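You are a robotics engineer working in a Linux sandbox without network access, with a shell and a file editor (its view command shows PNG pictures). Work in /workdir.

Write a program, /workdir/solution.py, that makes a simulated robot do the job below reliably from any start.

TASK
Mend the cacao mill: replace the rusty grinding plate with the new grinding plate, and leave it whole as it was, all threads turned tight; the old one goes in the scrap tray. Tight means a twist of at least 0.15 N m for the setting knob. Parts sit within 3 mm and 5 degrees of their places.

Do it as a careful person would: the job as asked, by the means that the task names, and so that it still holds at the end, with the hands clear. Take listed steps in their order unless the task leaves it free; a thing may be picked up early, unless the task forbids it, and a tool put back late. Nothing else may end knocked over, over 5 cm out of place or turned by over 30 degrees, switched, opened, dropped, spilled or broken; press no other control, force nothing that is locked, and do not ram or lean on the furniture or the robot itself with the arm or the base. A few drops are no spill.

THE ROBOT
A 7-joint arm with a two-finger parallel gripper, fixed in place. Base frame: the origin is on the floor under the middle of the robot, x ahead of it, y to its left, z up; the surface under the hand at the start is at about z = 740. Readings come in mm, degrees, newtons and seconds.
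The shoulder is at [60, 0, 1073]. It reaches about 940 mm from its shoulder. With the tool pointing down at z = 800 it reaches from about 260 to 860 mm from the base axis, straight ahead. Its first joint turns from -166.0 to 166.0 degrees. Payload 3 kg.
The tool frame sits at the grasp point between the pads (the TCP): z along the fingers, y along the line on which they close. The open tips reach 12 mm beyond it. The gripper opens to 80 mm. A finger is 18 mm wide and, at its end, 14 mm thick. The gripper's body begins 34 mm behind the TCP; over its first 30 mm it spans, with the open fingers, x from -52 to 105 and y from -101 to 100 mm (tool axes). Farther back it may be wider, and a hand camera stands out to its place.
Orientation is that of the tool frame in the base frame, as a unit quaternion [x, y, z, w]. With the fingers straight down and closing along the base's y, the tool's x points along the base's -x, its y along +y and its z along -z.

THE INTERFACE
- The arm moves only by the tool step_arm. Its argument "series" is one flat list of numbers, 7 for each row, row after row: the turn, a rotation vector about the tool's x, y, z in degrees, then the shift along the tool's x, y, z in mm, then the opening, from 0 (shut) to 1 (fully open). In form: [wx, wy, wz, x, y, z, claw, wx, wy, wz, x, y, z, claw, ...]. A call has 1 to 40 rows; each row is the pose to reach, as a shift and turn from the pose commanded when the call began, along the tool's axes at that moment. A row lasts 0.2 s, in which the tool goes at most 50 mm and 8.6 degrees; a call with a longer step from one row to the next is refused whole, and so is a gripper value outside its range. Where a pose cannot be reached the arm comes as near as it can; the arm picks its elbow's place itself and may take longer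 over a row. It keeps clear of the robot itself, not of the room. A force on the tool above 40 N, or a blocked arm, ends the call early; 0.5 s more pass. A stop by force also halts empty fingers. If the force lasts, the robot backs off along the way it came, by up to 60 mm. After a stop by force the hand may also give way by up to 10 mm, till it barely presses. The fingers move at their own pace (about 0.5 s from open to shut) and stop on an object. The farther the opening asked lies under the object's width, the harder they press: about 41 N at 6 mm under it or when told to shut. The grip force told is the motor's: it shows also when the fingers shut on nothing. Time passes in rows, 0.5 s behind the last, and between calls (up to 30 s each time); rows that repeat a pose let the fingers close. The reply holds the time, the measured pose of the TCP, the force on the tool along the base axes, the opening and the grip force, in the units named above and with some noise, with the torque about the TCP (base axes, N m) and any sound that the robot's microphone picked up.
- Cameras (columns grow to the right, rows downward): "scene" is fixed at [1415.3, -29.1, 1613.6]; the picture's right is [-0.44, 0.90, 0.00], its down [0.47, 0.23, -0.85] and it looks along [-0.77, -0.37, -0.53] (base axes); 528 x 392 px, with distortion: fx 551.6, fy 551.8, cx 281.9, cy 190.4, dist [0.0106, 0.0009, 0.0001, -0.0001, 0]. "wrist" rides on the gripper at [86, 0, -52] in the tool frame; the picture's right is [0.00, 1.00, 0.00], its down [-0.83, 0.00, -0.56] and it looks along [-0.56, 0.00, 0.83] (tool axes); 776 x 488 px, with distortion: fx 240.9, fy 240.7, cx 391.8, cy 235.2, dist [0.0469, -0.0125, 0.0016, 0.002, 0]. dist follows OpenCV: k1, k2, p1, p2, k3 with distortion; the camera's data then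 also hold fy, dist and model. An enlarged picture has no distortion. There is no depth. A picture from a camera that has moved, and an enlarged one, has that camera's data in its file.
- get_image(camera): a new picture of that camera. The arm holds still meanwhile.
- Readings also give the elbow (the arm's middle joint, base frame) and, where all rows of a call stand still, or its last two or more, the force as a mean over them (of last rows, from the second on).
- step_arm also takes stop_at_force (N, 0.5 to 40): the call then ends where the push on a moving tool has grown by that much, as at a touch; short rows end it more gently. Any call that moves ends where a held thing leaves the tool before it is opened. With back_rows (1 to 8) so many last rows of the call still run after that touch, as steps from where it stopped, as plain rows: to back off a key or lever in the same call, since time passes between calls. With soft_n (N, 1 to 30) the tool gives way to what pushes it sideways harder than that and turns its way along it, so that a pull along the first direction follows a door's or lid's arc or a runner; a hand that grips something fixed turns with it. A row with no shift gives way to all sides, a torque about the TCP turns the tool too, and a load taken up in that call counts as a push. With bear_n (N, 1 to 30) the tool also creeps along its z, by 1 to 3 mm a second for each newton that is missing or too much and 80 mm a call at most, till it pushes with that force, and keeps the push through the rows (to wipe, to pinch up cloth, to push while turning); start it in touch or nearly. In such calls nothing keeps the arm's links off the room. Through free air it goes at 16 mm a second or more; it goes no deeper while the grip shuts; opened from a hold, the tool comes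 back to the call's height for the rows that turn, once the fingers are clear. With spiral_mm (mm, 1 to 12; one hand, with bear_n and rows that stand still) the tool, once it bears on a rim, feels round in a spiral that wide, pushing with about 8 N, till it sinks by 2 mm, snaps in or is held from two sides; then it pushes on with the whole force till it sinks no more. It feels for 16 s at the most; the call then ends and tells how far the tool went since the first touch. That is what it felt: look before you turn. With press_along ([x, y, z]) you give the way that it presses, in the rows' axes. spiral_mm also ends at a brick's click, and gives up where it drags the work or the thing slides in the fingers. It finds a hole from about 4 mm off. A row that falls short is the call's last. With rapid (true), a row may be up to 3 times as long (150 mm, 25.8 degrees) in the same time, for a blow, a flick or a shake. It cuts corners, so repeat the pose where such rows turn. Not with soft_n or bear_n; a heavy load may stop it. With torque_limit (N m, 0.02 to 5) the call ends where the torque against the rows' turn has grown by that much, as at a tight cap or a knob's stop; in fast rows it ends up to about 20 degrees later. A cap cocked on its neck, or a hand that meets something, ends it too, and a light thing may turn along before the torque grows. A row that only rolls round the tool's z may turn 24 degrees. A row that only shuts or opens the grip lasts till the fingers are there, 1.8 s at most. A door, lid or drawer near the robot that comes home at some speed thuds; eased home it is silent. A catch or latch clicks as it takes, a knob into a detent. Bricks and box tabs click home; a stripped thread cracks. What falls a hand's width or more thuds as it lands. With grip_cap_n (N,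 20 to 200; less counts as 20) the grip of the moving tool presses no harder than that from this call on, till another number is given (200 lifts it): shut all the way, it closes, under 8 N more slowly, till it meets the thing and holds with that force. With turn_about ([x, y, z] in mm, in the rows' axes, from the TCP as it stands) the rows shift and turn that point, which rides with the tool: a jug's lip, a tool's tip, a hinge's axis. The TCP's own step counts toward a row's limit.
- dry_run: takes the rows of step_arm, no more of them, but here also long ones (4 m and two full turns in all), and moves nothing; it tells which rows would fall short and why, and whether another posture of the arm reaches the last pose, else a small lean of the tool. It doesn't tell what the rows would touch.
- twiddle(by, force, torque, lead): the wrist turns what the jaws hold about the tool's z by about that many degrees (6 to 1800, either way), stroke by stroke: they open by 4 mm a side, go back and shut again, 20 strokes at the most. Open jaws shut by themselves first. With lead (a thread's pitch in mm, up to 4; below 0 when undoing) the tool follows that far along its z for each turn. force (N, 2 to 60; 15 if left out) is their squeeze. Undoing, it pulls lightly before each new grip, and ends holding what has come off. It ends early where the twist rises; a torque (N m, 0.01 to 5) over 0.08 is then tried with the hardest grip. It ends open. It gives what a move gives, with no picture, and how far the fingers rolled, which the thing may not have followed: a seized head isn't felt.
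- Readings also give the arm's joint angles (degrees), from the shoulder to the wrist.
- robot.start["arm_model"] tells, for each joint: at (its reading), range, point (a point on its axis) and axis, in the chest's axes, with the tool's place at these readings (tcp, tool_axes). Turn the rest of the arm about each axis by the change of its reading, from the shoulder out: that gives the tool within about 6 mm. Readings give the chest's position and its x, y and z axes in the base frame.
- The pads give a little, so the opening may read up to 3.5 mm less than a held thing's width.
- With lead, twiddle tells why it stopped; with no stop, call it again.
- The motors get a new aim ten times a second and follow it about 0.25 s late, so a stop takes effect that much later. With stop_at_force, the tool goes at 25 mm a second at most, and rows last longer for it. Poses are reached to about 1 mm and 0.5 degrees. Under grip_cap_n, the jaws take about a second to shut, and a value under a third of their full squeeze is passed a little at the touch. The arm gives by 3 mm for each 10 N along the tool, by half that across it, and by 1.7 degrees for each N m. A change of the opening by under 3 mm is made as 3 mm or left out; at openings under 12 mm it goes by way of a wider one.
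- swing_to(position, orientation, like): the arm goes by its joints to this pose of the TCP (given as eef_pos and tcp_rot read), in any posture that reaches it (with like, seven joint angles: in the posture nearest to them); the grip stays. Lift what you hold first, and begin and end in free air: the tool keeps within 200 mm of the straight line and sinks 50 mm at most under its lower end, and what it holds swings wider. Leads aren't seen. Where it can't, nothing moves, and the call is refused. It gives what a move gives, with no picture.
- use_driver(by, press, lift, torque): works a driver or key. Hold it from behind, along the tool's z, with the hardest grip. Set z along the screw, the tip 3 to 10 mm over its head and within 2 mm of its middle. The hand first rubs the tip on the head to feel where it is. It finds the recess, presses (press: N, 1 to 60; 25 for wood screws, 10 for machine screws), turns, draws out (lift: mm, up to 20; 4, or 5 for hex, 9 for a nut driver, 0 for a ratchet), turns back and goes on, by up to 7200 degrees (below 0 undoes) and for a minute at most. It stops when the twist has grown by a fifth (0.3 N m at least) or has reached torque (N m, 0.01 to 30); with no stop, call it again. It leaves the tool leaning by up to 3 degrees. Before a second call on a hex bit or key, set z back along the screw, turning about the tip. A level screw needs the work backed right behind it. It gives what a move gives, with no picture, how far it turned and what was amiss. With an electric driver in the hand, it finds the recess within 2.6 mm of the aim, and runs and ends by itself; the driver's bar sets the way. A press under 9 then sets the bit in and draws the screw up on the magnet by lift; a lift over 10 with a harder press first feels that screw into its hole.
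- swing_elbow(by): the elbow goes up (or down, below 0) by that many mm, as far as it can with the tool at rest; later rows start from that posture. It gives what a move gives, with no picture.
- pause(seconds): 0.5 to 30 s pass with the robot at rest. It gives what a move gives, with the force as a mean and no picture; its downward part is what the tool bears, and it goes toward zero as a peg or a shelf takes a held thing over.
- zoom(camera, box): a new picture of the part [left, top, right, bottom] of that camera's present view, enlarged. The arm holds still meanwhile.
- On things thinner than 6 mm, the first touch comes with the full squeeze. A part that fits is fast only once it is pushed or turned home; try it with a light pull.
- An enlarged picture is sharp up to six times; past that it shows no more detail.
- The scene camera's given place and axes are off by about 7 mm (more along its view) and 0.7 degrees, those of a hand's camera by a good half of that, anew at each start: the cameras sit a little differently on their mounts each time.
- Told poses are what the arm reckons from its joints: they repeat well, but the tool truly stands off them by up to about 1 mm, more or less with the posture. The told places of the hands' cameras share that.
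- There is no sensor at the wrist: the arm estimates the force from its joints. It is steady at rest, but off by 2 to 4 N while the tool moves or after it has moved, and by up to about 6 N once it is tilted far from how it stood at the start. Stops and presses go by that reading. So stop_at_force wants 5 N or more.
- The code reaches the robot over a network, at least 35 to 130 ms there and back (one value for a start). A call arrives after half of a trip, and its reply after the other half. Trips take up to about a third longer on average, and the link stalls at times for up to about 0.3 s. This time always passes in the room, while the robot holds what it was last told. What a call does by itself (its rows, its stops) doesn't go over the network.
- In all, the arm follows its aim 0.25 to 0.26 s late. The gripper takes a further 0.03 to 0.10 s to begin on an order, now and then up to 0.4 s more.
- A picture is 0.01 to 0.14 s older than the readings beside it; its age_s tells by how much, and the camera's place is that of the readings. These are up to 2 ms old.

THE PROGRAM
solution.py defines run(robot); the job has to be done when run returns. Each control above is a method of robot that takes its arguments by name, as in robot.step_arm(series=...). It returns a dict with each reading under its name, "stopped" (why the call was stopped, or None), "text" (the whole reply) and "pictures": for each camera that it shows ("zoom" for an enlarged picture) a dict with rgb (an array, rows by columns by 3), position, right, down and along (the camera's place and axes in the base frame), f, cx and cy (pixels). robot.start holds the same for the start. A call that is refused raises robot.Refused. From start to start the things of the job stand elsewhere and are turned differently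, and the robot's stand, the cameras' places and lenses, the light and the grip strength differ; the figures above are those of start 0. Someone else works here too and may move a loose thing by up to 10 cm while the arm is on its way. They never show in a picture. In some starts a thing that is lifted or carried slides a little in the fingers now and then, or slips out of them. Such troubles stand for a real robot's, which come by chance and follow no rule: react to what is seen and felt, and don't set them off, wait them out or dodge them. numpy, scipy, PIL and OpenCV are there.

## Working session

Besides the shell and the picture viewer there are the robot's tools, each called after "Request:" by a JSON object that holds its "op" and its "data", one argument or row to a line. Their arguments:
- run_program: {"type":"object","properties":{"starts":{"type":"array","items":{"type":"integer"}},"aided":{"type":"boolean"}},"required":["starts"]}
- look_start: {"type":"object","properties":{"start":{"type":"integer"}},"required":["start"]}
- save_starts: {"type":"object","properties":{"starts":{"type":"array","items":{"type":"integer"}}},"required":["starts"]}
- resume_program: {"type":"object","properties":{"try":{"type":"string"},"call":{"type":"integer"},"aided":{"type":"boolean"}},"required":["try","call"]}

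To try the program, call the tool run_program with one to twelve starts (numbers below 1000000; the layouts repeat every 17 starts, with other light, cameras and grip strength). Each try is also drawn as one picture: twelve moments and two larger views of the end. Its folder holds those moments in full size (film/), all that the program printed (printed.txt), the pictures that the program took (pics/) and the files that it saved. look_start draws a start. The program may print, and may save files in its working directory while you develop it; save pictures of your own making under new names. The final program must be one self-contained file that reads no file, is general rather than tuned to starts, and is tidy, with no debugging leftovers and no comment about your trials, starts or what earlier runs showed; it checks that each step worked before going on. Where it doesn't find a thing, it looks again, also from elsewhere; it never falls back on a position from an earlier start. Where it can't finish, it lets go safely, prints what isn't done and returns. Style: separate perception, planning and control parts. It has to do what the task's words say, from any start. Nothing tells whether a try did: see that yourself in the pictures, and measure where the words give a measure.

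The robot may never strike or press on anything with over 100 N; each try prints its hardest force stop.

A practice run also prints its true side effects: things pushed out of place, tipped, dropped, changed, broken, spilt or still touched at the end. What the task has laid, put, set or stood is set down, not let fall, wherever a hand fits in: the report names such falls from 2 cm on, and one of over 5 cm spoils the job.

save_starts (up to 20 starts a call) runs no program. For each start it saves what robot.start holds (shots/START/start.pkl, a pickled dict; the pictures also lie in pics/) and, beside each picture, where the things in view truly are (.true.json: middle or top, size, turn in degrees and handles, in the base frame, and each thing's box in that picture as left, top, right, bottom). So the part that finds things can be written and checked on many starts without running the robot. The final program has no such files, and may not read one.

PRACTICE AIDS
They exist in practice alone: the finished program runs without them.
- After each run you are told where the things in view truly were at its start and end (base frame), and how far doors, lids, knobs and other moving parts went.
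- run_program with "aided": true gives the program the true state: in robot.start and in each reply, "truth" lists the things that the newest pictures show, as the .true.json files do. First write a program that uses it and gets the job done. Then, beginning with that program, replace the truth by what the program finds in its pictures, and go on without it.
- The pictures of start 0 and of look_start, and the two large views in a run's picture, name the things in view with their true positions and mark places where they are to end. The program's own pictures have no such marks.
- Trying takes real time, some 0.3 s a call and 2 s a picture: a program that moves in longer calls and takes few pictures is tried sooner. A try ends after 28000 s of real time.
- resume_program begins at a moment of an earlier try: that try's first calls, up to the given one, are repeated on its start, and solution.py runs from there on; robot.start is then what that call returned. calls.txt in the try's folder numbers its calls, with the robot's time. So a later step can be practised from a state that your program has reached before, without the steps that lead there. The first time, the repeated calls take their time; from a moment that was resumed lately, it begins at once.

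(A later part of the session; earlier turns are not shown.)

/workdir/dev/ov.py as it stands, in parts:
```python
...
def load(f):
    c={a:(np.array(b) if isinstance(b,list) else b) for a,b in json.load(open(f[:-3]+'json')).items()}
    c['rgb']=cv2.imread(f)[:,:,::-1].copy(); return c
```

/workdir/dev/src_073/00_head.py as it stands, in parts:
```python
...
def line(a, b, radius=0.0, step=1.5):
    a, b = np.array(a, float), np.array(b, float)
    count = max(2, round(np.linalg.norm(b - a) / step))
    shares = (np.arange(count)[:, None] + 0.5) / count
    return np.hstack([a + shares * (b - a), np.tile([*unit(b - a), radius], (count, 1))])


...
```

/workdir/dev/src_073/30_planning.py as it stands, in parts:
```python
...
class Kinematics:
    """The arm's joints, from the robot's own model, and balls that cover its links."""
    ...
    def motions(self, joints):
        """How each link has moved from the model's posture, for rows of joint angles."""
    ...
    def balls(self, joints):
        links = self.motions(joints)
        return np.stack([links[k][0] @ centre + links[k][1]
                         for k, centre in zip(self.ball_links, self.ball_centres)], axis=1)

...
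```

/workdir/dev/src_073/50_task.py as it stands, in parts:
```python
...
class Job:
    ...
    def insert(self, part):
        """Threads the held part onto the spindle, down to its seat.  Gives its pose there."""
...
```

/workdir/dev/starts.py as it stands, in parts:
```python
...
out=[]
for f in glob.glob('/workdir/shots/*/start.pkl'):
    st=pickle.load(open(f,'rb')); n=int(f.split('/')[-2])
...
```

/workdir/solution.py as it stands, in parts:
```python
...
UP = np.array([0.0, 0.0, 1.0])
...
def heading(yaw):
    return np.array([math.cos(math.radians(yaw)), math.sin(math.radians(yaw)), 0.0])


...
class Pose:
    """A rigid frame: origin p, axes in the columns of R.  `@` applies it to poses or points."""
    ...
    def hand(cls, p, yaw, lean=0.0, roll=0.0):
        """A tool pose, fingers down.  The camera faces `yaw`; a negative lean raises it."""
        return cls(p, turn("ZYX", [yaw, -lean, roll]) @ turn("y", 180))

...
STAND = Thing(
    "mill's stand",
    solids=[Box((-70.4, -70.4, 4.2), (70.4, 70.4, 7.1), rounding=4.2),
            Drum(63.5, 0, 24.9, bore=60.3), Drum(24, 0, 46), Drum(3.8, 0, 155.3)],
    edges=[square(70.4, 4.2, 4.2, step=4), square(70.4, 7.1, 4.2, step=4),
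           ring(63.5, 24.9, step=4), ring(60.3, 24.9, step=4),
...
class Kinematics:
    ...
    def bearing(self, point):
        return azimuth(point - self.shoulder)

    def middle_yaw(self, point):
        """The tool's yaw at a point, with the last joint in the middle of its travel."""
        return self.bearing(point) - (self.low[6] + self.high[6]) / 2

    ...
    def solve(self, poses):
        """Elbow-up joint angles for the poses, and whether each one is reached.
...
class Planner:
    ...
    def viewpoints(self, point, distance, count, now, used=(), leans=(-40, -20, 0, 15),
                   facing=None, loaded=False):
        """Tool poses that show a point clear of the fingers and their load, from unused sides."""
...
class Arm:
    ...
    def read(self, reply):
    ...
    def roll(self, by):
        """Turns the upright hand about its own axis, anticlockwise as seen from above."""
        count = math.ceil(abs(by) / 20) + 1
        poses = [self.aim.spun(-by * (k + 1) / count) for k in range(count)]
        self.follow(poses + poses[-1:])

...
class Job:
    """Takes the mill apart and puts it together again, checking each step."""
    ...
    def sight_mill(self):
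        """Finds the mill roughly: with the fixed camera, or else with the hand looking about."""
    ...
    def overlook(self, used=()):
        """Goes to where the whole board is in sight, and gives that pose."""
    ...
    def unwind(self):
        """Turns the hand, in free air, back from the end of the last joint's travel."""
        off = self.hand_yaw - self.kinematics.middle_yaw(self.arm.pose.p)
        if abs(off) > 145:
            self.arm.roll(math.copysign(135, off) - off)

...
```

```bash
cd /workdir; cat dev/src/*.py > solution.py; cat >> solution.py <<'E'

np.set_printoptions(suppress=True, precision=1, linewidth=200)
def run(robot):
    job = Job(robot); arm = job.arm
    step = robot.step_arm
    class R:
        Refused = robot.Refused
        def __getattr__(s, n): return getattr(robot, n)
        def step_arm(s, **k):
            d = robot.dry_run(series=k['series']); print('DRY', d['text'][:700])
            r = robot.step_arm(**k); print('STEP', len(k['series']) // 7, r['text'][:900]); return r
    arm.robot = R()
    try:
        job.unwind(); job.sight_mill(); job.overlook()
    except Trouble as e:
        print('TROUBLE', e, arm.pose.p, arm.joints)
E
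```

```text
(no output)
```

Request:
{"op": "run_program", "data": {
  "starts": [624,1793]
}}

```text
start 624: the program ran to its end; ended at 9 s after 5 calls; force stops 0; side effects: none; picture: runs/074_start624/film.png
truly, at the start (base frame, mm): grinding plate middle [136.0, 629.0, 760.0], turned 111.0 degrees; mill runner middle [8.0, 723.0, 851.0], turned -45.0 degrees; copper hopper middle [8.0, 723.0, 850.0], turned -45.0 degrees; mill crank middle [37.0, 694.0, 898.0], turned -45.0 degrees; setting knob middle [8.0, 723.0, 905.0], turned -45.0 degrees; rusty grinding plate middle [8.0, 723.0, 806.0], turned -45.0 degrees; scrap top [178.0, 496.0, 756.0], turned -45.0 degrees
truly, at the end (base frame, mm): grinding plate middle [136.0, 629.0, 760.0], turned 111.0 degrees; mill runner middle [8.0, 723.0, 851.0], turned -45.0 degrees; copper hopper middle [8.0, 723.0, 850.0], turned -45.0 degrees; mill crank middle [37.0, 694.0, 898.0], turned -45.0 degrees; setting knob middle [8.0, 723.0, 905.0], turned -45.0 degrees; rusty grinding plate middle [8.0, 723.0, 806.0], turned -45.0 degrees; scrap top [178.0, 496.0, 756.0], turned -45.0 degrees
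DRY every row is in reach
STEP 4 t: 1.5
eef_pos: [-232.5, 402.3, 1204.8]
tcp_rot: [-0.311, 0.951, -0.001, -0.002]
ft_force: [0.1, -0.2, -0.1]
wrist_torque: [0.08, -0.1, -0.07]
opening: 80.1
finger_force: 0.1
joint angles: [37.1, -44.4, 63.5, 109.2, 39.0, 93.5, 58.9]
elbow: [-140.2, -58.9, 1325.0]
joints allow a turn about the tool's z of: [80.0, -30.0]
chest position: [0.0, -0.1, 1072.8]
chest axes: [[1.0, 0.0, 0.0], [0.0, 1.0, 0.0], [0.0, 0.0, 1.0]]
DRY would fall short: row 8, 9, 10, 11, 12, 13, 14, 15, 16, 17 (row 8: the arm would meet the robot's body; short by 15.0 mm and 0.0 degrees; another posture of the arm reaches the last pose)
STEP 17 t: 8.7
eef_pos: [-146.3, 540.8, 1160.8]
tcp_rot: [-0.286, 0.958, -0.001, 0.001]
ft_force: [0.9, 0.2, 0.0]
wrist_torque: [-0.19, 0.05, -0.08]
opening: 80.1
finger_force: 0.1
joint angles: [-3.1, -66.0, 69.7, 96.3, 62.6, 105.7, 39.1]
elbow: [-211.8, 91.9, 1228.2]
out of reach, approached as far as the arm can: row 8 (row 8: the arm would meet the robot's body; short by 15.0 mm and 0.0 degrees)
joints allow a turn about the tool's z of: [40.0, 0.0]
chest position: [0.0, -0.1, 1072.8]
chest axes: [[1.0, -0.0001, 0.0], [0.0001, 1.0, 0.0], [0.0, 0.0, 1.0]]
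TROUBLE the arm did not get through (it fell short) [-146.3  540.8 1160.8] [ -3.1 -66.   69.7  96.3  62.6 105.7  39.1]

start 1793: the program ran to its end; ended at 11 s after 5 calls; force stops 0; side effects: none; picture: runs/074_start1793/film.png
truly, at the start (base frame, mm): grinding plate middle [370.0, 575.0, 760.0], turned 169.0 degrees; mill runner middle [150.0, 652.0, 851.0], turned -45.0 degrees; copper hopper middle [150.0, 652.0, 850.0], turned -45.0 degrees; mill crank middle [178.0, 624.0, 898.0], turned -45.0 degrees; setting knob middle [150.0, 652.0, 905.0], turned -45.0 degrees; rusty grinding plate middle [150.0, 652.0, 806.0], turned -45.0 degrees; scrap top [320.0, 426.0, 756.0], turned -45.0 degrees
truly, at the end (base frame, mm): grinding plate middle [370.0, 575.0, 760.0], turned 169.0 degrees; mill runner middle [150.0, 652.0, 851.0], turned -45.0 degrees; copper hopper middle [150.0, 652.0, 850.0], turned -45.0 degrees; mill crank middle [178.0, 624.0, 898.0], turned -45.0 degrees; setting knob middle [150.0, 652.0, 905.0], turned -45.0 degrees; rusty grinding plate middle [150.0, 652.0, 806.0], turned -45.0 degrees; scrap top [320.0, 426.0, 756.0], turned -45.0 degrees
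DRY every row is in reach
STEP 4 t: 1.5
eef_pos: [-159.3, 342.5, 1204.7]
tcp_rot: [-0.282, 0.959, 0.0, -0.001]
ft_force: [-1.7, 1.0, -0.1]
wrist_torque: [-0.18, -0.13, 0.13]
opening: 80.0
finger_force: 0.0
joint angles: [67.0, -39.8, 40.7, 125.4, 24.8, 87.2, 66.4]
elbow: [-49.9, -121.2, 1356.0]
joints allow a turn about the tool's z of: [90.0, -20.0]
chest position: [-0.0, -0.1, 1073.0]
chest axes: [[1.0, 0.0, 0.0], [0.0, 1.0, 0.0], [0.0, 0.0, 1.0]]
DRY would fall short: row 8, 9, 10, 11, 12, 13, 14, 15, 16, 17, 18 (row 8: the arm would meet the robot's body; short by 18.0 mm and 1.0 degrees; another posture of the arm reaches the last pose)
STEP 18 t: 11.3
eef_pos: [-41.4, 460.9, 1164.3]
tcp_rot: [-0.325, 0.946, 0.0, -0.001]
ft_force: [-2.0, 0.2, 0.2]
wrist_torque: [0.0, -0.32, 0.07]
opening: 80.0
finger_force: 0.0
joint angles: [-7.1, -85.3, 52.9, 115.0, 67.6, 120.8, 12.2]
elbow: [-240.2, 104.0, 1148.9]
out of reach, approached as far as the arm can: row 8 (row 8: the arm would meet the robot's body; short by 18.0 mm and 1.0 degrees)
joints allow a turn about the tool's z of: [0.0, 0.0]
chest position: [-0.0, -0.1, 1073.0]
chest axes: [[1.0, -0.0001, 0.0], [0.0001, 1.0, 0.0], [0.0, 0.0, 1.0]]
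TROUBLE the arm did not get through (it fell short) [ -41.4  460.9 1164.3] [ -7.1 -85.3  52.9 115.   67.6 120.8  12.2]
```

```bash
cd /workdir; cat dev/src/*.py > solution.py; cat >> solution.py <<'E'

np.set_printoptions(suppress=True, precision=1, linewidth=200)
def run(robot):
    job = Job(robot); arm = job.arm
    def short(r): return [l for l in r['text'].split('\n') if l.split(':')[0] not in ('tcp_rot', 'ft_force', 'wrist_torque', 'opening', 'finger_force', 'chest position', 'chest axes')]
    class R:
        Refused = robot.Refused
        def __getattr__(s, n): return getattr(robot, n)
        def step_arm(s, **k):
            r = robot.step_arm(**k); print('STEP', len(k['series']) // 7, short(r)); return r
    arm.robot = R()
    try:
        off = job.hand_yaw - job.kinematics.middle_yaw(arm.pose.p)
        if abs(off) > 100: arm.roll(math.copysign(90, off) - off)
        r = robot.swing_elbow(by=200); print('ELBOW', short(r)); arm.read(r)
        job.sight_mill(); job.overlook()
    except Trouble as e:
        print('TROUBLE', e, arm.pose.p, arm.joints)
E
```

```text
(no output)
```

Request:
{"op": "run_program", "data": {
  "starts": [624,1793,1848,1933]
}}

```text
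start 624: the program ran to its end; ended at 11 s after 4 calls; force stops 0; side effects: none; picture: runs/075_start624/film.png
truly, at the start (base frame, mm): grinding plate middle [136.0, 629.0, 760.0], turned 111.0 degrees; mill runner middle [8.0, 723.0, 851.0], turned -45.0 degrees; copper hopper middle [8.0, 723.0, 850.0], turned -45.0 degrees; mill crank middle [37.0, 694.0, 898.0], turned -45.0 degrees; setting knob middle [8.0, 723.0, 905.0], turned -45.0 degrees; rusty grinding plate middle [8.0, 723.0, 806.0], turned -45.0 degrees; scrap top [178.0, 496.0, 756.0], turned -45.0 degrees
truly, at the end (base frame, mm): grinding plate middle [136.0, 629.0, 760.0], turned 111.0 degrees; mill runner middle [8.0, 723.0, 851.0], turned -45.0 degrees; copper hopper middle [8.0, 723.0, 850.0], turned -45.0 degrees; mill crank middle [37.0, 694.0, 898.0], turned -45.0 degrees; setting knob middle [8.0, 723.0, 905.0], turned -45.0 degrees; rusty grinding plate middle [8.0, 723.0, 806.0], turned -45.0 degrees; scrap top [178.0, 496.0, 756.0], turned -45.0 degrees
STEP 7 ['t: 2.0', 'eef_pos: [-232.7, 402.7, 1204.7]', 'joint angles: [41.4, -38.9, 63.3, 109.8, 34.2, 90.1, 17.3]', 'elbow: [-116.2, -56.9, 1342.0]', "joints allow a turn about the tool's z of: [120.0, 0.0]"]
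ELBOW ['t: 2.9', 'eef_pos: [-232.7, 402.7, 1204.7]', 'joint angles: [41.4, -38.9, 63.3, 109.8, 34.2, 90.1, 17.4]', 'elbow: [-116.2, -56.9, 1342.0]', 'out of reach, approached as far as the arm can: row 1']
STEP 17 ['t: 11.2', 'eef_pos: [-146.6, 541.0, 1160.8]', 'joint angles: [-3.0, -65.2, 70.1, 96.3, 62.3, 105.4, 15.0]', 'elbow: [-210.9, 91.9, 1230.9]', "out of reach, approached as far as the arm can: row 8 (row 8: the arm would meet the robot's body; short by 15.0 mm and 2.0 degrees)", "joints allow a turn about the tool's z of: [50.0, 0.0]"]
TROUBLE the arm did not get through (it fell short) [-146.6  541.  1160.8] [ -3.  -65.2  70.1  96.3  62.3 105.4  15. ]

start 1793: the program ran to its end; ended at 14 s after 4 calls; force stops 0; side effects: none; picture: runs/075_start1793/film.png
truly, at the start (base frame, mm): grinding plate middle [370.0, 575.0, 760.0], turned 169.0 degrees; mill runner middle [150.0, 652.0, 851.0], turned -45.0 degrees; copper hopper middle [150.0, 652.0, 850.0], turned -45.0 degrees; mill crank middle [178.0, 624.0, 898.0], turned -45.0 degrees; setting knob middle [150.0, 652.0, 905.0], turned -45.0 degrees; rusty grinding plate middle [150.0, 652.0, 806.0], turned -45.0 degrees; scrap top [320.0, 426.0, 756.0], turned -45.0 degrees
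truly, at the end (base frame, mm): grinding plate middle [370.0, 575.0, 760.0], turned 169.0 degrees; mill runner middle [150.0, 652.0, 851.0], turned -45.0 degrees; copper hopper middle [150.0, 652.0, 850.0], turned -45.0 degrees; mill crank middle [178.0, 624.0, 898.0], turned -45.0 degrees; setting knob middle [150.0, 652.0, 905.0], turned -45.0 degrees; rusty grinding plate middle [150.0, 652.0, 806.0], turned -45.0 degrees; scrap top [320.0, 426.0, 756.0], turned -45.0 degrees
STEP 6 ['t: 1.8', 'eef_pos: [-159.3, 342.7, 1204.8]', 'joint angles: [72.5, -37.0, 37.4, 125.7, 21.7, 85.7, 24.5]', 'elbow: [-28.9, -116.2, 1365.0]', "joints allow a turn about the tool's z of: [140.0, 0.0]"]
ELBOW ['t: 2.7', 'eef_pos: [-159.3, 342.7, 1204.8]', 'joint angles: [72.4, -37.0, 37.4, 125.7, 21.7, 85.7, 24.6]', 'elbow: [-28.8, -117.0, 1365.0]', 'out of reach, approached as far as the arm can: row 1']
STEP 18 ['t: 14.3', 'eef_pos: [-43.5, 452.7, 1166.5]', 'joint angles: [-7.1, -87.1, 51.4, 115.9, 67.8, 122.4, -21.2]', 'elbow: [-242.9, 102.8, 1139.9]', "out of reach, approached as far as the arm can: row 8 (row 8: the arm would meet the robot's body; short by 26.0 mm and 1.0 degrees)", "joints allow a turn about the tool's z of: [0.0, 0.0]"]
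TROUBLE the arm did not get through (it fell short) [ -43.5  452.7 1166.5] [ -7.1 -87.1  51.4 115.9  67.8 122.4 -21.2]

start 1848: the program ran to its end; ended at 11 s after 4 calls; force stops 0; side effects: none; picture: runs/075_start1848/film.png
truly, at the start (base frame, mm): grinding plate middle [136.0, 629.0, 760.0], turned 111.0 degrees; mill runner middle [8.0, 723.0, 851.0], turned -45.0 degrees; copper hopper middle [8.0, 723.0, 850.0], turned -45.0 degrees; mill crank middle [37.0, 694.0, 898.0], turned -45.0 degrees; setting knob middle [8.0, 723.0, 905.0], turned -45.0 degrees; rusty grinding plate middle [8.0, 723.0, 806.0], turned -45.0 degrees; scrap top [178.0, 496.0, 756.0], turned -45.0 degrees
truly, at the end (base frame, mm): grinding plate middle [136.0, 629.0, 760.0], turned 111.0 degrees; mill runner middle [8.0, 723.0, 851.0], turned -45.0 degrees; copper hopper middle [8.0, 723.0, 850.0], turned -45.0 degrees; mill crank middle [37.0, 694.0, 898.0], turned -45.0 degrees; setting knob middle [8.0, 723.0, 905.0], turned -45.0 degrees; rusty grinding plate middle [8.0, 723.0, 806.0], turned -45.0 degrees; scrap top [178.0, 496.0, 756.0], turned -45.0 degrees; cacao mill work board middle [-20.0, 694.0, 746.0], turned -45.0 degrees; cacao mill stand middle [8.0, 723.0, 830.0], turned -45.0 degrees
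STEP 7 ['t: 2.0', 'eef_pos: [-302.4, 470.9, 1095.4]', 'joint angles: [18.5, -43.2, 89.4, 103.0, 44.1, 81.1, 16.1]', 'elbow: [-171.0, 10.1, 1303.8]', "joints allow a turn about the tool's z of: [110.0, 0.0]"]
ELBOW ['t: 2.9', 'eef_pos: [-302.3, 471.0, 1095.3]', 'joint angles: [18.5, -43.2, 89.4, 103.0, 44.1, 81.1, 16.2]', 'elbow: [-171.0, 10.1, 1303.8]', 'out of reach, approached as far as the arm can: row 1']
STEP 16 ['t: 10.9', 'eef_pos: [-196.7, 562.0, 1101.4]', 'joint angles: [-4.9, -73.6, 73.2, 94.1, 71.8, 105.0, 15.3]', 'elbow: [-228.8, 104.0, 1185.1]', "out of reach, approached as far as the arm can: row 7 (row 7: the arm would meet the robot's body; short by 17.0 mm and 3.0 degrees)", "joints allow a turn about the tool's z of: [100.0, 0.0]"]
TROUBLE the arm did not get through (it fell short) [-196.7  562.  1101.4] [ -4.9 -73.6  73.2  94.1  71.8 105.   15.3]

start 1933: the program ran to its end; ended at 10 s after 4 calls; force stops 0; side effects: none; picture: runs/075_start1933/film.png
truly, at the start (base frame, mm): grinding plate middle [136.0, 629.0, 760.0], turned 111.0 degrees; mill runner middle [8.0, 723.0, 851.0], turned -45.0 degrees; copper hopper middle [8.0, 723.0, 850.0], turned -45.0 degrees; mill crank middle [37.0, 694.0, 898.0], turned -45.0 degrees; setting knob middle [8.0, 723.0, 905.0], turned -45.0 degrees; rusty grinding plate middle [8.0, 723.0, 806.0], turned -45.0 degrees; scrap top [178.0, 496.0, 756.0], turned -45.0 degrees
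truly, at the end (base frame, mm): grinding plate middle [136.0, 629.0, 760.0], turned 111.0 degrees; mill runner middle [8.0, 723.0, 851.0], turned -45.0 degrees; copper hopper middle [8.0, 723.0, 850.0], turned -45.0 degrees; mill crank middle [37.0, 694.0, 898.0], turned -45.0 degrees; setting knob middle [8.0, 723.0, 905.0], turned -45.0 degrees; rusty grinding plate middle [8.0, 723.0, 806.0], turned -45.0 degrees; scrap top [178.0, 496.0, 756.0], turned -45.0 degrees
STEP 7 ['t: 2.0', 'eef_pos: [-321.9, 446.3, 1143.5]', 'joint angles: [23.1, -39.5, 86.2, 99.4, 39.7, 85.2, 18.6]', 'elbow: [-152.9, -2.0, 1320.3]', "joints allow a turn about the tool's z of: [110.0, 0.0]"]
ELBOW ['t: 2.8', 'eef_pos: [-321.9, 446.4, 1143.6]', 'joint angles: [23.1, -39.5, 86.2, 99.4, 39.8, 85.2, 18.7]', 'elbow: [-154.0, -1.9, 1320.2]', 'out of reach, approached as far as the arm can: row 1']
STEP 17 ['t: 10.4', 'eef_pos: [-210.3, 545.7, 1131.0]', 'joint angles: [1.4, -57.3, 80.5, 94.3, 56.8, 95.7, 18.6]', 'elbow: [-201.1, 75.2, 1254.9]', "out of reach, approached as far as the arm can: row 7 (row 7: the arm would meet the robot's body; short by 17.0 mm and 2.0 degrees)", "joints allow a turn about the tool's z of: [100.0, 0.0]"]
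TROUBLE the arm did not get through (it fell short) [-210.3  545.7 1131. ] [  1.4 -57.3  80.5  94.3  56.8  95.7  18.6]
```

```bash
cd /workdir; ls shots/1793 shots/1793/pics; python - <<'E'
import pickle,numpy as np,cv2
ims=[]
for n in (1793,1933,1848,1708,1746,1776):
    st=pickle.load(open(f'shots/{n}/start.pkl','rb'))
    im=cv2.resize(st['pictures']['scene']['rgb'][:,:,::-1].copy(),(600,440)); cv2.putText(im,str(n),(10,30),0,1,(0,255,255),2); ims.append(im)
cv2.imwrite('/tmp/m.png',np.vstack([np.hstack(ims[:3]),np.hstack(ims[3:])]))
print(st['text'] if 'text' in st else st.keys())
E
```

```text
shots/1793:
pics
start.pkl

shots/1793/pics:
000_scene.json
000_scene.png
000_scene.true.json
000_wrist.json
000_wrist.png
000_wrist.true.json
t: 0.0
eef_pos: [287.4, 252.7, 1170.4]
tcp_rot: [0.0, 1.0, 0.0, 0.0]
ft_force: [0.0, -0.1, 0.0]
wrist_torque: [0.01, 0.0, -0.01]
opening: 80.0
finger_force: 0.2
joint angles: [59.5, -40.7, -8.7, 140.8, -5.8, 79.6, 53.8]
elbow: [-3.0, -131.0, 1366.2]
chest position: [-0.0, -0.0, 1072.9]
chest axes: [[1.0, 0.0002, 0.0], [-0.0002, 1.0, 0.0], [0.0, 0.0, 1.0]]
```

View /tmp/m.png

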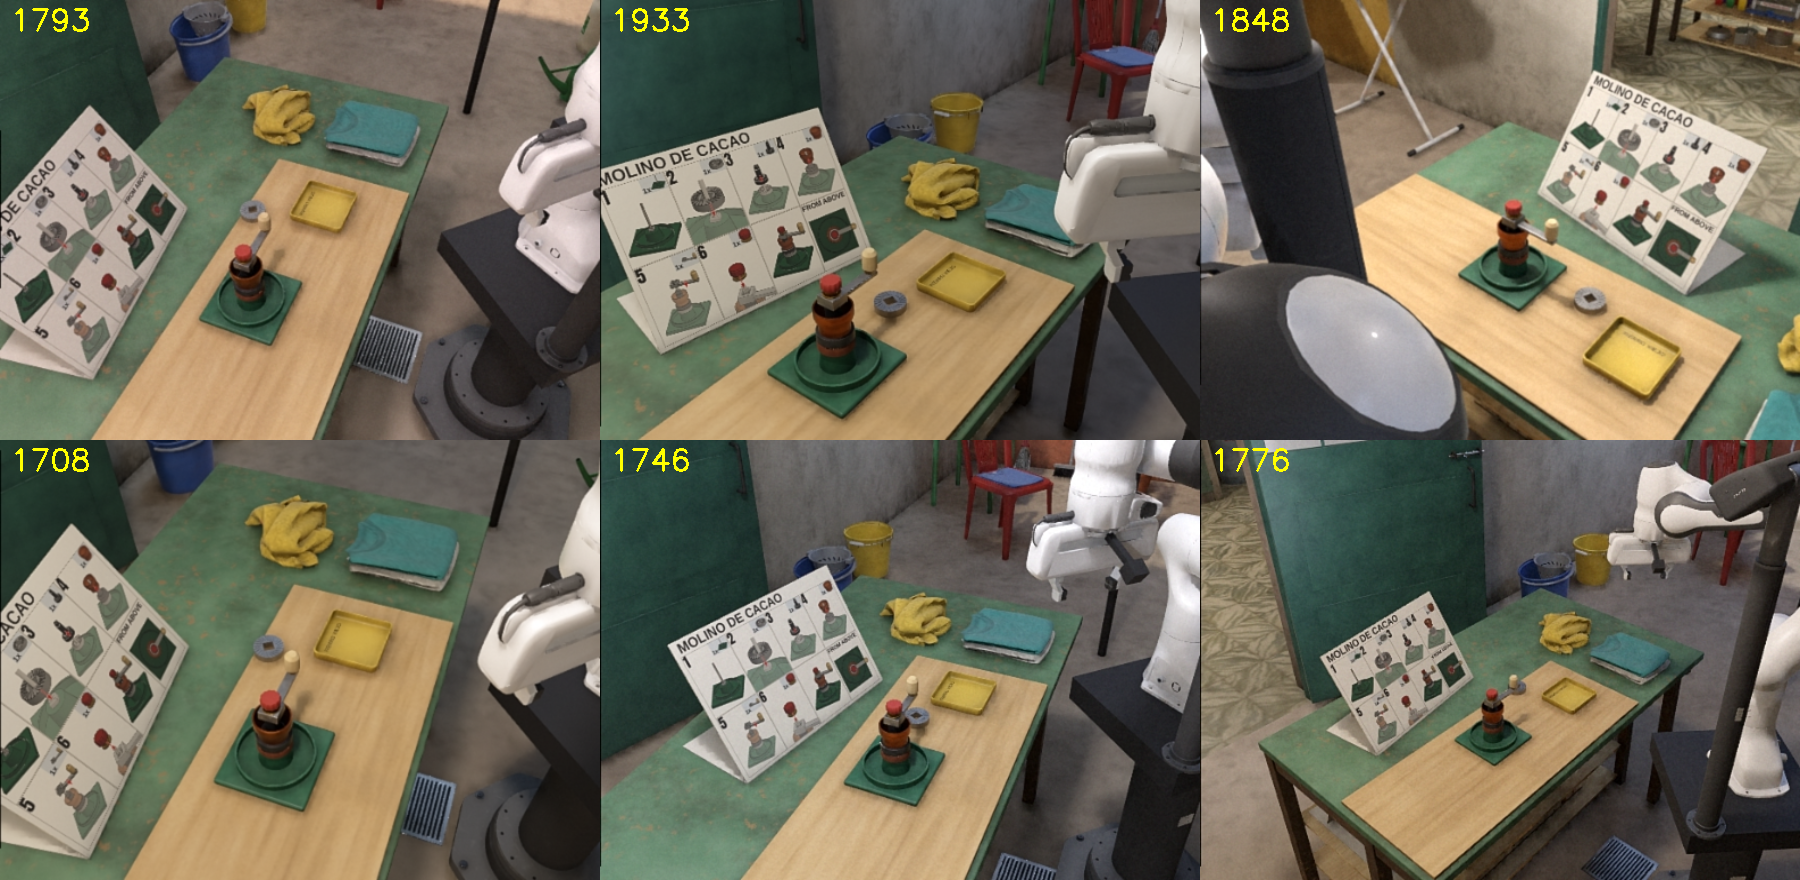

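```bash
cd /workdir; python - <<'E'
import pickle,numpy as np,cv2
np.set_printoptions(precision=0,suppress=True)
def ray(n,u,v):
    p=pickle.load(open(f'shots/{n}/start.pkl','rb'))['pictures']['scene']; h,w=p['rgb'].shape[:2]
    u*=w/600; v*=h/440
    return np.array(p['position']), np.array(p['along'])+(u-p['cx'])/p['f']*np.array(p['right'])+(v-p['cy'])/p['f']*np.array(p['down'])
for n,u,v in ((1793,560,345),(1746,590,305),(1776,506,386)):
    o,d=ray(n,u,v)
    print(n,[o+d*(z-o[2])/d[2] for z in (740,780,820)])
o,d=ray(1776,570,70); print([o+d*t for t in (900,1000,1100,1200,1300)])
o,d=ray(1776,560,40); print([o+d*t for t in (900,1000,1100,1200,1300)])
for u,v in ((60,40),(115,270)):
    o,d=ray(1848,u,v); print([o+d*t for t in (200,300,400)])
E
cat dev/src/*.py > solution.py; cat >> solution.py <<'E'

np.set_printoptions(suppress=True, precision=1, linewidth=200)
def run(robot):
    job = Job(robot); arm = job.arm; kin = job.kinematics
    def short(r): return [l for l in r['text'].split('\n') if l.split(':')[0] not in ('tcp_rot', 'ft_force', 'wrist_torque', 'opening', 'finger_force', 'chest position', 'chest axes')]
    job.sight_mill()
    [goal] = job.planner.viewpoints(job.bench.where[STAND].p, 430, 1, arm.pose, (), leans=(-20, -10, 0))
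    b = kin.bearing(job.bench.where[STAND].p)
    goals = [goal] + [Pose.hand(kin.shoulder * (1, 1, 0) + r * heading(b - d) + z * UP, b - d) for d, r, z in ((0, 450, 1200), (20, 450, 1250), (40, 450, 1300), (0, 350, 1350), (60, 400, 1400))]
    for g in goals:
        like = kin.solve([g])[0][0]
        try:
            r = robot.swing_to(position=g.p.tolist(), orientation=Rotation.from_matrix(g.R).as_quat().tolist(), like=like.tolist())
            print('SWUNG', g.p, like, short(r)); break
        except robot.Refused as e:
            print('REFUSED', g.p, like, e)
E
```

```text
1793 [array([-164.,  163.,  740.]), array([-176.,  190.,  780.]), array([-187.,  217.,  820.])]
1746 [array([-145.,  130.,  740.]), array([-178.,  171.,  780.]), array([-210.,  213.,  820.])]
1776 [array([-172.,  166.,  740.]), array([-205.,  183.,  780.]), array([-238.,  201.,  820.])]
[array([-284.,  245., 1554.]), array([-191.,  198., 1518.]), array([ -98.,  152., 1482.]), array([  -5.,  105., 1446.]), array([  88.,   58., 1410.])]
[array([-259.,  257., 1591.]), array([-163.,  212., 1558.]), array([ -67.,  167., 1526.]), array([  29.,  122., 1494.]), array([ 124.,   76., 1462.])]
[array([-138.,   98., 1447.]), array([-171.,  200., 1410.]), array([-204.,  301., 1372.])]
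[array([-124.,   49., 1385.]), array([-151.,  126., 1317.]), array([-178.,  203., 1248.])]
```

Request:
{"op": "run_program", "data": {
  "starts": [624,1793,1848]
}}

```text
start 624: the program ran to its end; ended at 6 s after 7 calls; force stops 0; side effects: none; picture: runs/076_start624/film.png
truly, at the start (base frame, mm): grinding plate middle [136.0, 629.0, 760.0], turned 111.0 degrees; mill runner middle [8.0, 723.0, 851.0], turned -45.0 degrees; copper hopper middle [8.0, 723.0, 850.0], turned -45.0 degrees; mill crank middle [37.0, 694.0, 898.0], turned -45.0 degrees; setting knob middle [8.0, 723.0, 905.0], turned -45.0 degrees; rusty grinding plate middle [8.0, 723.0, 806.0], turned -45.0 degrees; scrap top [178.0, 496.0, 756.0], turned -45.0 degrees
truly, at the end (base frame, mm): grinding plate middle [136.0, 629.0, 760.0], turned 111.0 degrees; mill runner middle [8.0, 723.0, 851.0], turned -45.0 degrees; copper hopper middle [8.0, 723.0, 850.0], turned -45.0 degrees; mill crank middle [37.0, 694.0, 898.0], turned -45.0 degrees; setting knob middle [8.0, 723.0, 905.0], turned -45.0 degrees; rusty grinding plate middle [8.0, 723.0, 806.0], turned -45.0 degrees; scrap top [178.0, 496.0, 756.0], turned -45.0 degrees
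REFUSED [ -49.3  715.9 1109. ] [98.7 33.7  0.  64.6  0.  81.6 83.6] it found no way there; nothing moved
REFUSED [  20.6  448.2 1200. ] [ 95.  -20.   -0.  120.9   0.   79.1  -0.1] it found no way there; nothing moved
REFUSED [ 176.3  434.6 1250. ] [ 75.  -19.3  -0.  112.9   0.   86.4  -0.1] it found no way there; nothing moved
REFUSED [ 318.   368.6 1300. ] [ 55.  -17.4  -0.  103.6   0.   93.8  -0.1] it found no way there; nothing moved
REFUSED [  29.4  348.6 1350. ] [ 95.  -31.   -0.  107.4   0.  103.6  -0.1] it found no way there; nothing moved
REFUSED [ 387.6  229.5 1400. ] [ 35.  -18.4  -0.   88.5   0.  109.8  -0.1] it found no way there; nothing moved

start 1793: the program ran to its end; ended at 8 s after 7 calls; force stops 0; side effects: none; picture: runs/076_start1793/film.png
truly, at the start (base frame, mm): grinding plate middle [370.0, 575.0, 760.0], turned 169.0 degrees; mill runner middle [150.0, 652.0, 851.0], turned -45.0 degrees; copper hopper middle [150.0, 652.0, 850.0], turned -45.0 degrees; mill crank middle [178.0, 624.0, 898.0], turned -45.0 degrees; setting knob middle [150.0, 652.0, 905.0], turned -45.0 degrees; rusty grinding plate middle [150.0, 652.0, 806.0], turned -45.0 degrees; scrap top [320.0, 426.0, 756.0], turned -45.0 degrees
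truly, at the end (base frame, mm): grinding plate middle [370.0, 575.0, 760.0], turned 169.0 degrees; mill runner middle [150.0, 652.0, 851.0], turned -45.0 degrees; copper hopper middle [150.0, 652.0, 850.0], turned -45.0 degrees; mill crank middle [178.0, 624.0, 898.0], turned -45.0 degrees; setting knob middle [150.0, 652.0, 905.0], turned -45.0 degrees; rusty grinding plate middle [150.0, 652.0, 806.0], turned -45.0 degrees; scrap top [320.0, 426.0, 756.0], turned -45.0 degrees
REFUSED [ 167.8  656.  1111.7] [77.1 21.2  1.  83.6  9.6 77.4 75.8] it found no way there; nothing moved
REFUSED [ 122.5  445.6 1200. ] [ 82.  -20.   -0.  120.9   0.   79.1   0. ] it found no way there; nothing moved
REFUSED [ 271.1  397.3 1250. ] [ 62.  -19.3  -0.  112.9   0.   86.4   0. ] it found no way there; nothing moved
REFUSED [ 394.3  301.1 1300. ] [ 42.  -17.4  -0.  103.7   0.   93.8   0. ] it found no way there; nothing moved
REFUSED [ 108.6  346.5 1350. ] [ 82.  -31.   -0.  107.4   0.  103.6   0. ] it found no way there; nothing moved
REFUSED [ 430.8  149.9 1400. ] [ 22.  -18.4  -0.   88.6   0.  109.8   0. ] it found no way there; nothing moved

start 1848: the program ran to its end; ended at 6 s after 7 calls; force stops 0; side effects: none; picture: runs/076_start1848/film.png
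truly, at the start (base frame, mm): grinding plate middle [136.0, 629.0, 760.0], turned 111.0 degrees; mill runner middle [8.0, 723.0, 851.0], turned -45.0 degrees; copper hopper middle [8.0, 723.0, 850.0], turned -45.0 degrees; mill crank middle [37.0, 694.0, 898.0], turned -45.0 degrees; setting knob middle [8.0, 723.0, 905.0], turned -45.0 degrees; rusty grinding plate middle [8.0, 723.0, 806.0], turned -45.0 degrees; scrap top [178.0, 496.0, 756.0], turned -45.0 degrees
truly, at the end (base frame, mm): grinding plate middle [136.0, 629.0, 760.0], turned 111.0 degrees; mill runner middle [8.0, 723.0, 851.0], turned -45.0 degrees; copper hopper middle [8.0, 723.0, 850.0], turned -45.0 degrees; mill crank middle [37.0, 694.0, 898.0], turned -45.0 degrees; setting knob middle [8.0, 723.0, 905.0], turned -45.0 degrees; rusty grinding plate middle [8.0, 723.0, 806.0], turned -45.0 degrees; scrap top [178.0, 496.0, 756.0], turned -45.0 degrees
REFUSED [ -49.3  703.9 1109. ] [98.8 30.5  0.  69.8  0.  79.7 83.8] it found no way there; nothing moved
REFUSED [  19.9  448.  1200. ] [ 95.1 -20.   -0.  120.9   0.   79.2  -0. ] it found no way there; nothing moved
REFUSED [ 175.7  434.7 1250. ] [ 75.1 -19.3  -0.  112.8   0.   86.5  -0. ] it found no way there; nothing moved
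REFUSED [ 317.4  368.9 1300. ] [ 55.1 -17.4  -0.  103.6   0.   93.8  -0. ] it found no way there; nothing moved
REFUSED [  28.8  348.4 1350. ] [ 95.1 -31.   -0.  107.3   0.  103.6  -0. ] it found no way there; nothing moved
REFUSED [ 387.2  229.9 1400. ] [ 35.1 -18.4  -0.   88.5   0.  109.9  -0. ] it found no way there; nothing moved
```

```bash
cd /workdir; python - <<'E'
import pickle,numpy as np,cv2,glob
ims=[]
for f in sorted(glob.glob('shots/*/start.pkl')):
    st=pickle.load(open(f,'rb')); p=st['pictures']['scene']; h,w=p['rgb'].shape[:2]
    def pr(x):
        d=np.array(x,float)-p['position']; z=d@p['along']
        return (p['cx']+p['f']*(d@p['right'])/z, p['cy']+p['f']*(d@p['down'])/z, z)
    pts=[pr((-155,155,z)) for z in range(740,1600,50)]
    n=sum(0<u<w and 0<v<h and z>0 for u,v,z in pts)
    if n>=7:
        im=p['rgb'][:,:,::-1].copy()
        for k,(u,v,z) in enumerate(pts): cv2.circle(im,(int(u),int(v)),2,(0,0,255) if k%2 else (0,255,0),-1)
        im=cv2.resize(im,(500,370)); cv2.putText(im,f.split('/')[1],(10,30),0,1,(0,255,255),2); ims.append((n,im))
ims=[i for n,i in sorted(ims,key=lambda a:-a[0])]; print(len(ims)); ims=(ims+[0*ims[0]]*12)[:12]
cv2.imwrite('/tmp/m.png',np.vstack([np.hstack(ims[k:k+4]) for k in (0,4,8)]))
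E
```

```text
9
```

View /tmp/m.png

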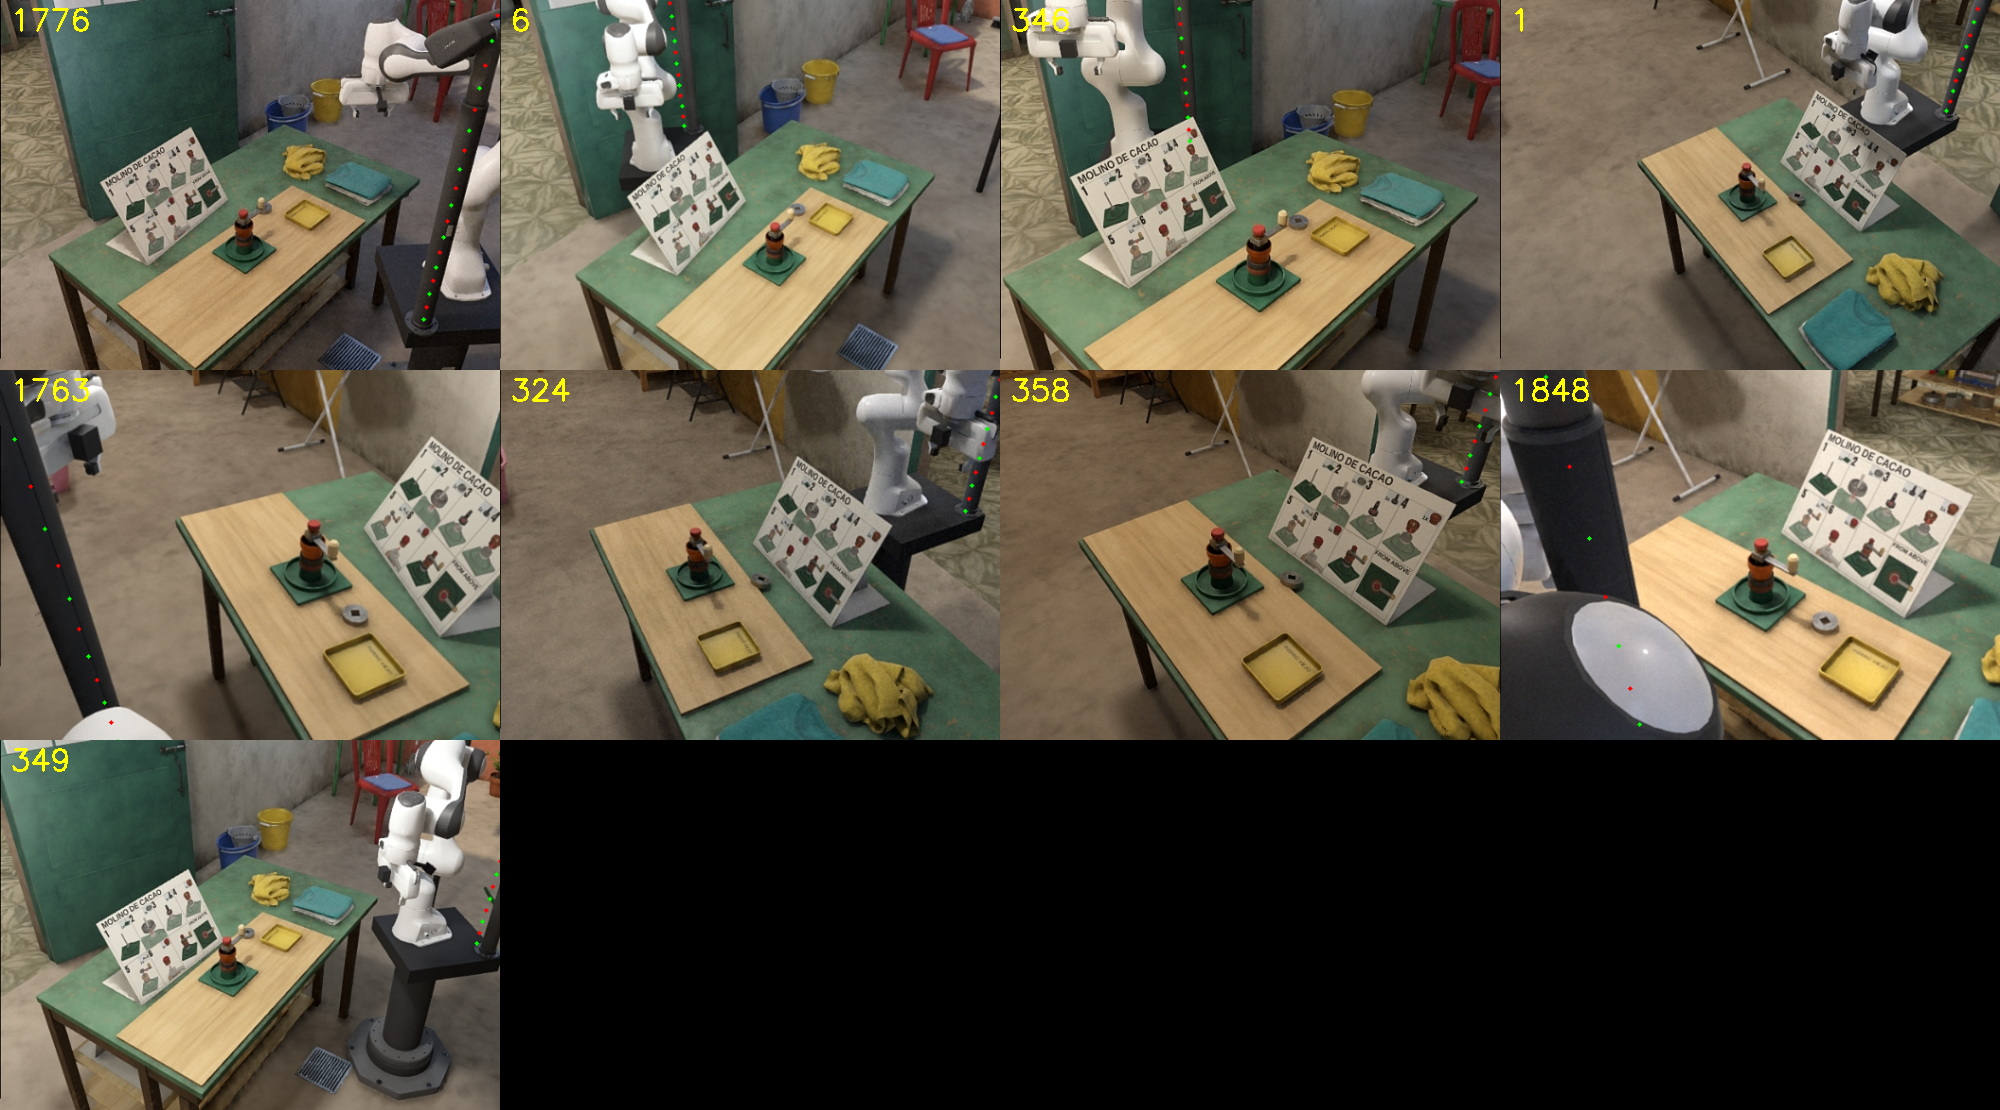

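```bash
cd /workdir; cat > /tmp/side.py <<'E'
import sys,pickle,numpy as np,cv2
sys.dont_write_bytecode=True; sys.path.insert(0,'/workdir/dev'); import solution_073 as S
np.set_printoptions(precision=0,suppress=True,linewidth=200)
ims=[]
ends={624:[-3.1,-66.,69.7,96.3,62.6,105.7,39.1],1793:[-7.1,-85.3,52.9,115.,67.6,120.8,12.2],1848:[-4.9,-73.6,73.2,94.1,71.8,105.,15.3],1933:[1.4,-57.3,80.5,94.3,56.8,95.7,18.6]}
for n in (624,1793,1848,1933,1763,335,1831,1746,1708,1814,1712,1899):
    st=pickle.load(open(f'shots/{n}/start.pkl','rb')); k=S.Kinematics(st)
    im=np.full((500,500,3),255,np.uint8); P=lambda p:(int(250+p[0]/2),int(350-p[1]/2))
    cv2.circle(im,P((-157,157)),14,(0,0,0),-1)
    for q,col in ((st['joint angles'],(255,0,0)),(ends.get(n),(0,0,255))):
        if q is None: continue
        q=np.array([q],float); L=k.motions(q)
        pts=[k.points[0]]+[L[i][0][0]@k.points[i]+L[i][1][0] for i in (3,5,6)]
        for a,b in zip(pts,pts[1:]): cv2.line(im,P(a),P(b),col,2)
        for c,r in zip(k.balls(q)[0],k.ball_radii): cv2.circle(im,P(c),int(r/2),col,1)
        print(n,pts[1:])
    cv2.putText(im,str(n),(10,30),0,1,(0,0,0),2); ims.append(im)
cv2.imwrite('/tmp/m.png',np.vstack([np.hstack(ims[k:k+4]) for k in (0,4,8)]))
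E
python /tmp/side.py
```

```text
624 [array([-171.,  -56., 1296.]), array([-232.,  314., 1411.]), array([-232.,  402., 1304.])]
624 [array([-212.,   92., 1227.]), array([-174.,  457., 1367.]), array([-147.,  541., 1260.])]
1793 [array([ -81., -125., 1340.]), array([-153.,  255., 1411.]), array([-160.,  343., 1304.])]
1793 [array([-240.,  104., 1149.]), array([ -97.,  394., 1371.]), array([ -41.,  461., 1264.])]
1848 [array([-176.,    8., 1299.]), array([-290.,  384., 1302.]), array([-303.,  471., 1195.])]
1848 [array([-229.,  104., 1185.]), array([-218.,  477., 1308.]), array([-197.,  562., 1201.])]
1933 [array([-169.,   -6., 1306.]), array([-304.,  360., 1351.]), array([-322.,  447., 1245.])]
1933 [array([-200.,   75., 1255.]), array([-220.,  458., 1338.]), array([-209.,  546., 1231.])]
1763 [array([ -63., -115., 1353.]), array([-223.,  241., 1390.]), array([-251.,  325., 1283.])]
335 [array([-137., -112., 1308.]), array([-214.,  258., 1412.]), array([-220.,  346., 1305.])]
1831 [array([ -91.,  -93., 1347.]), array([-138.,  292., 1412.]), array([-140.,  380., 1305.])]
1746 [array([  28.,   15., 1398.]), array([-114.,  380., 1380.]), array([-145.,  463., 1273.])]
1708 [array([  31.,   15., 1398.]), array([-104.,  384., 1396.]), array([-133.,  467., 1289.])]
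1814 [array([ -19.,   -5., 1390.]), array([   1.,  385., 1351.]), array([  11.,  472., 1244.])]
1712 [array([ -49.,  -40., 1378.]), array([ -24.,  351., 1341.]), array([ -12.,  438., 1234.])]
1899 [array([   8.,  -35., 1394.]), array([ -69.,  347., 1340.]), array([ -83.,  433., 1233.])]
```

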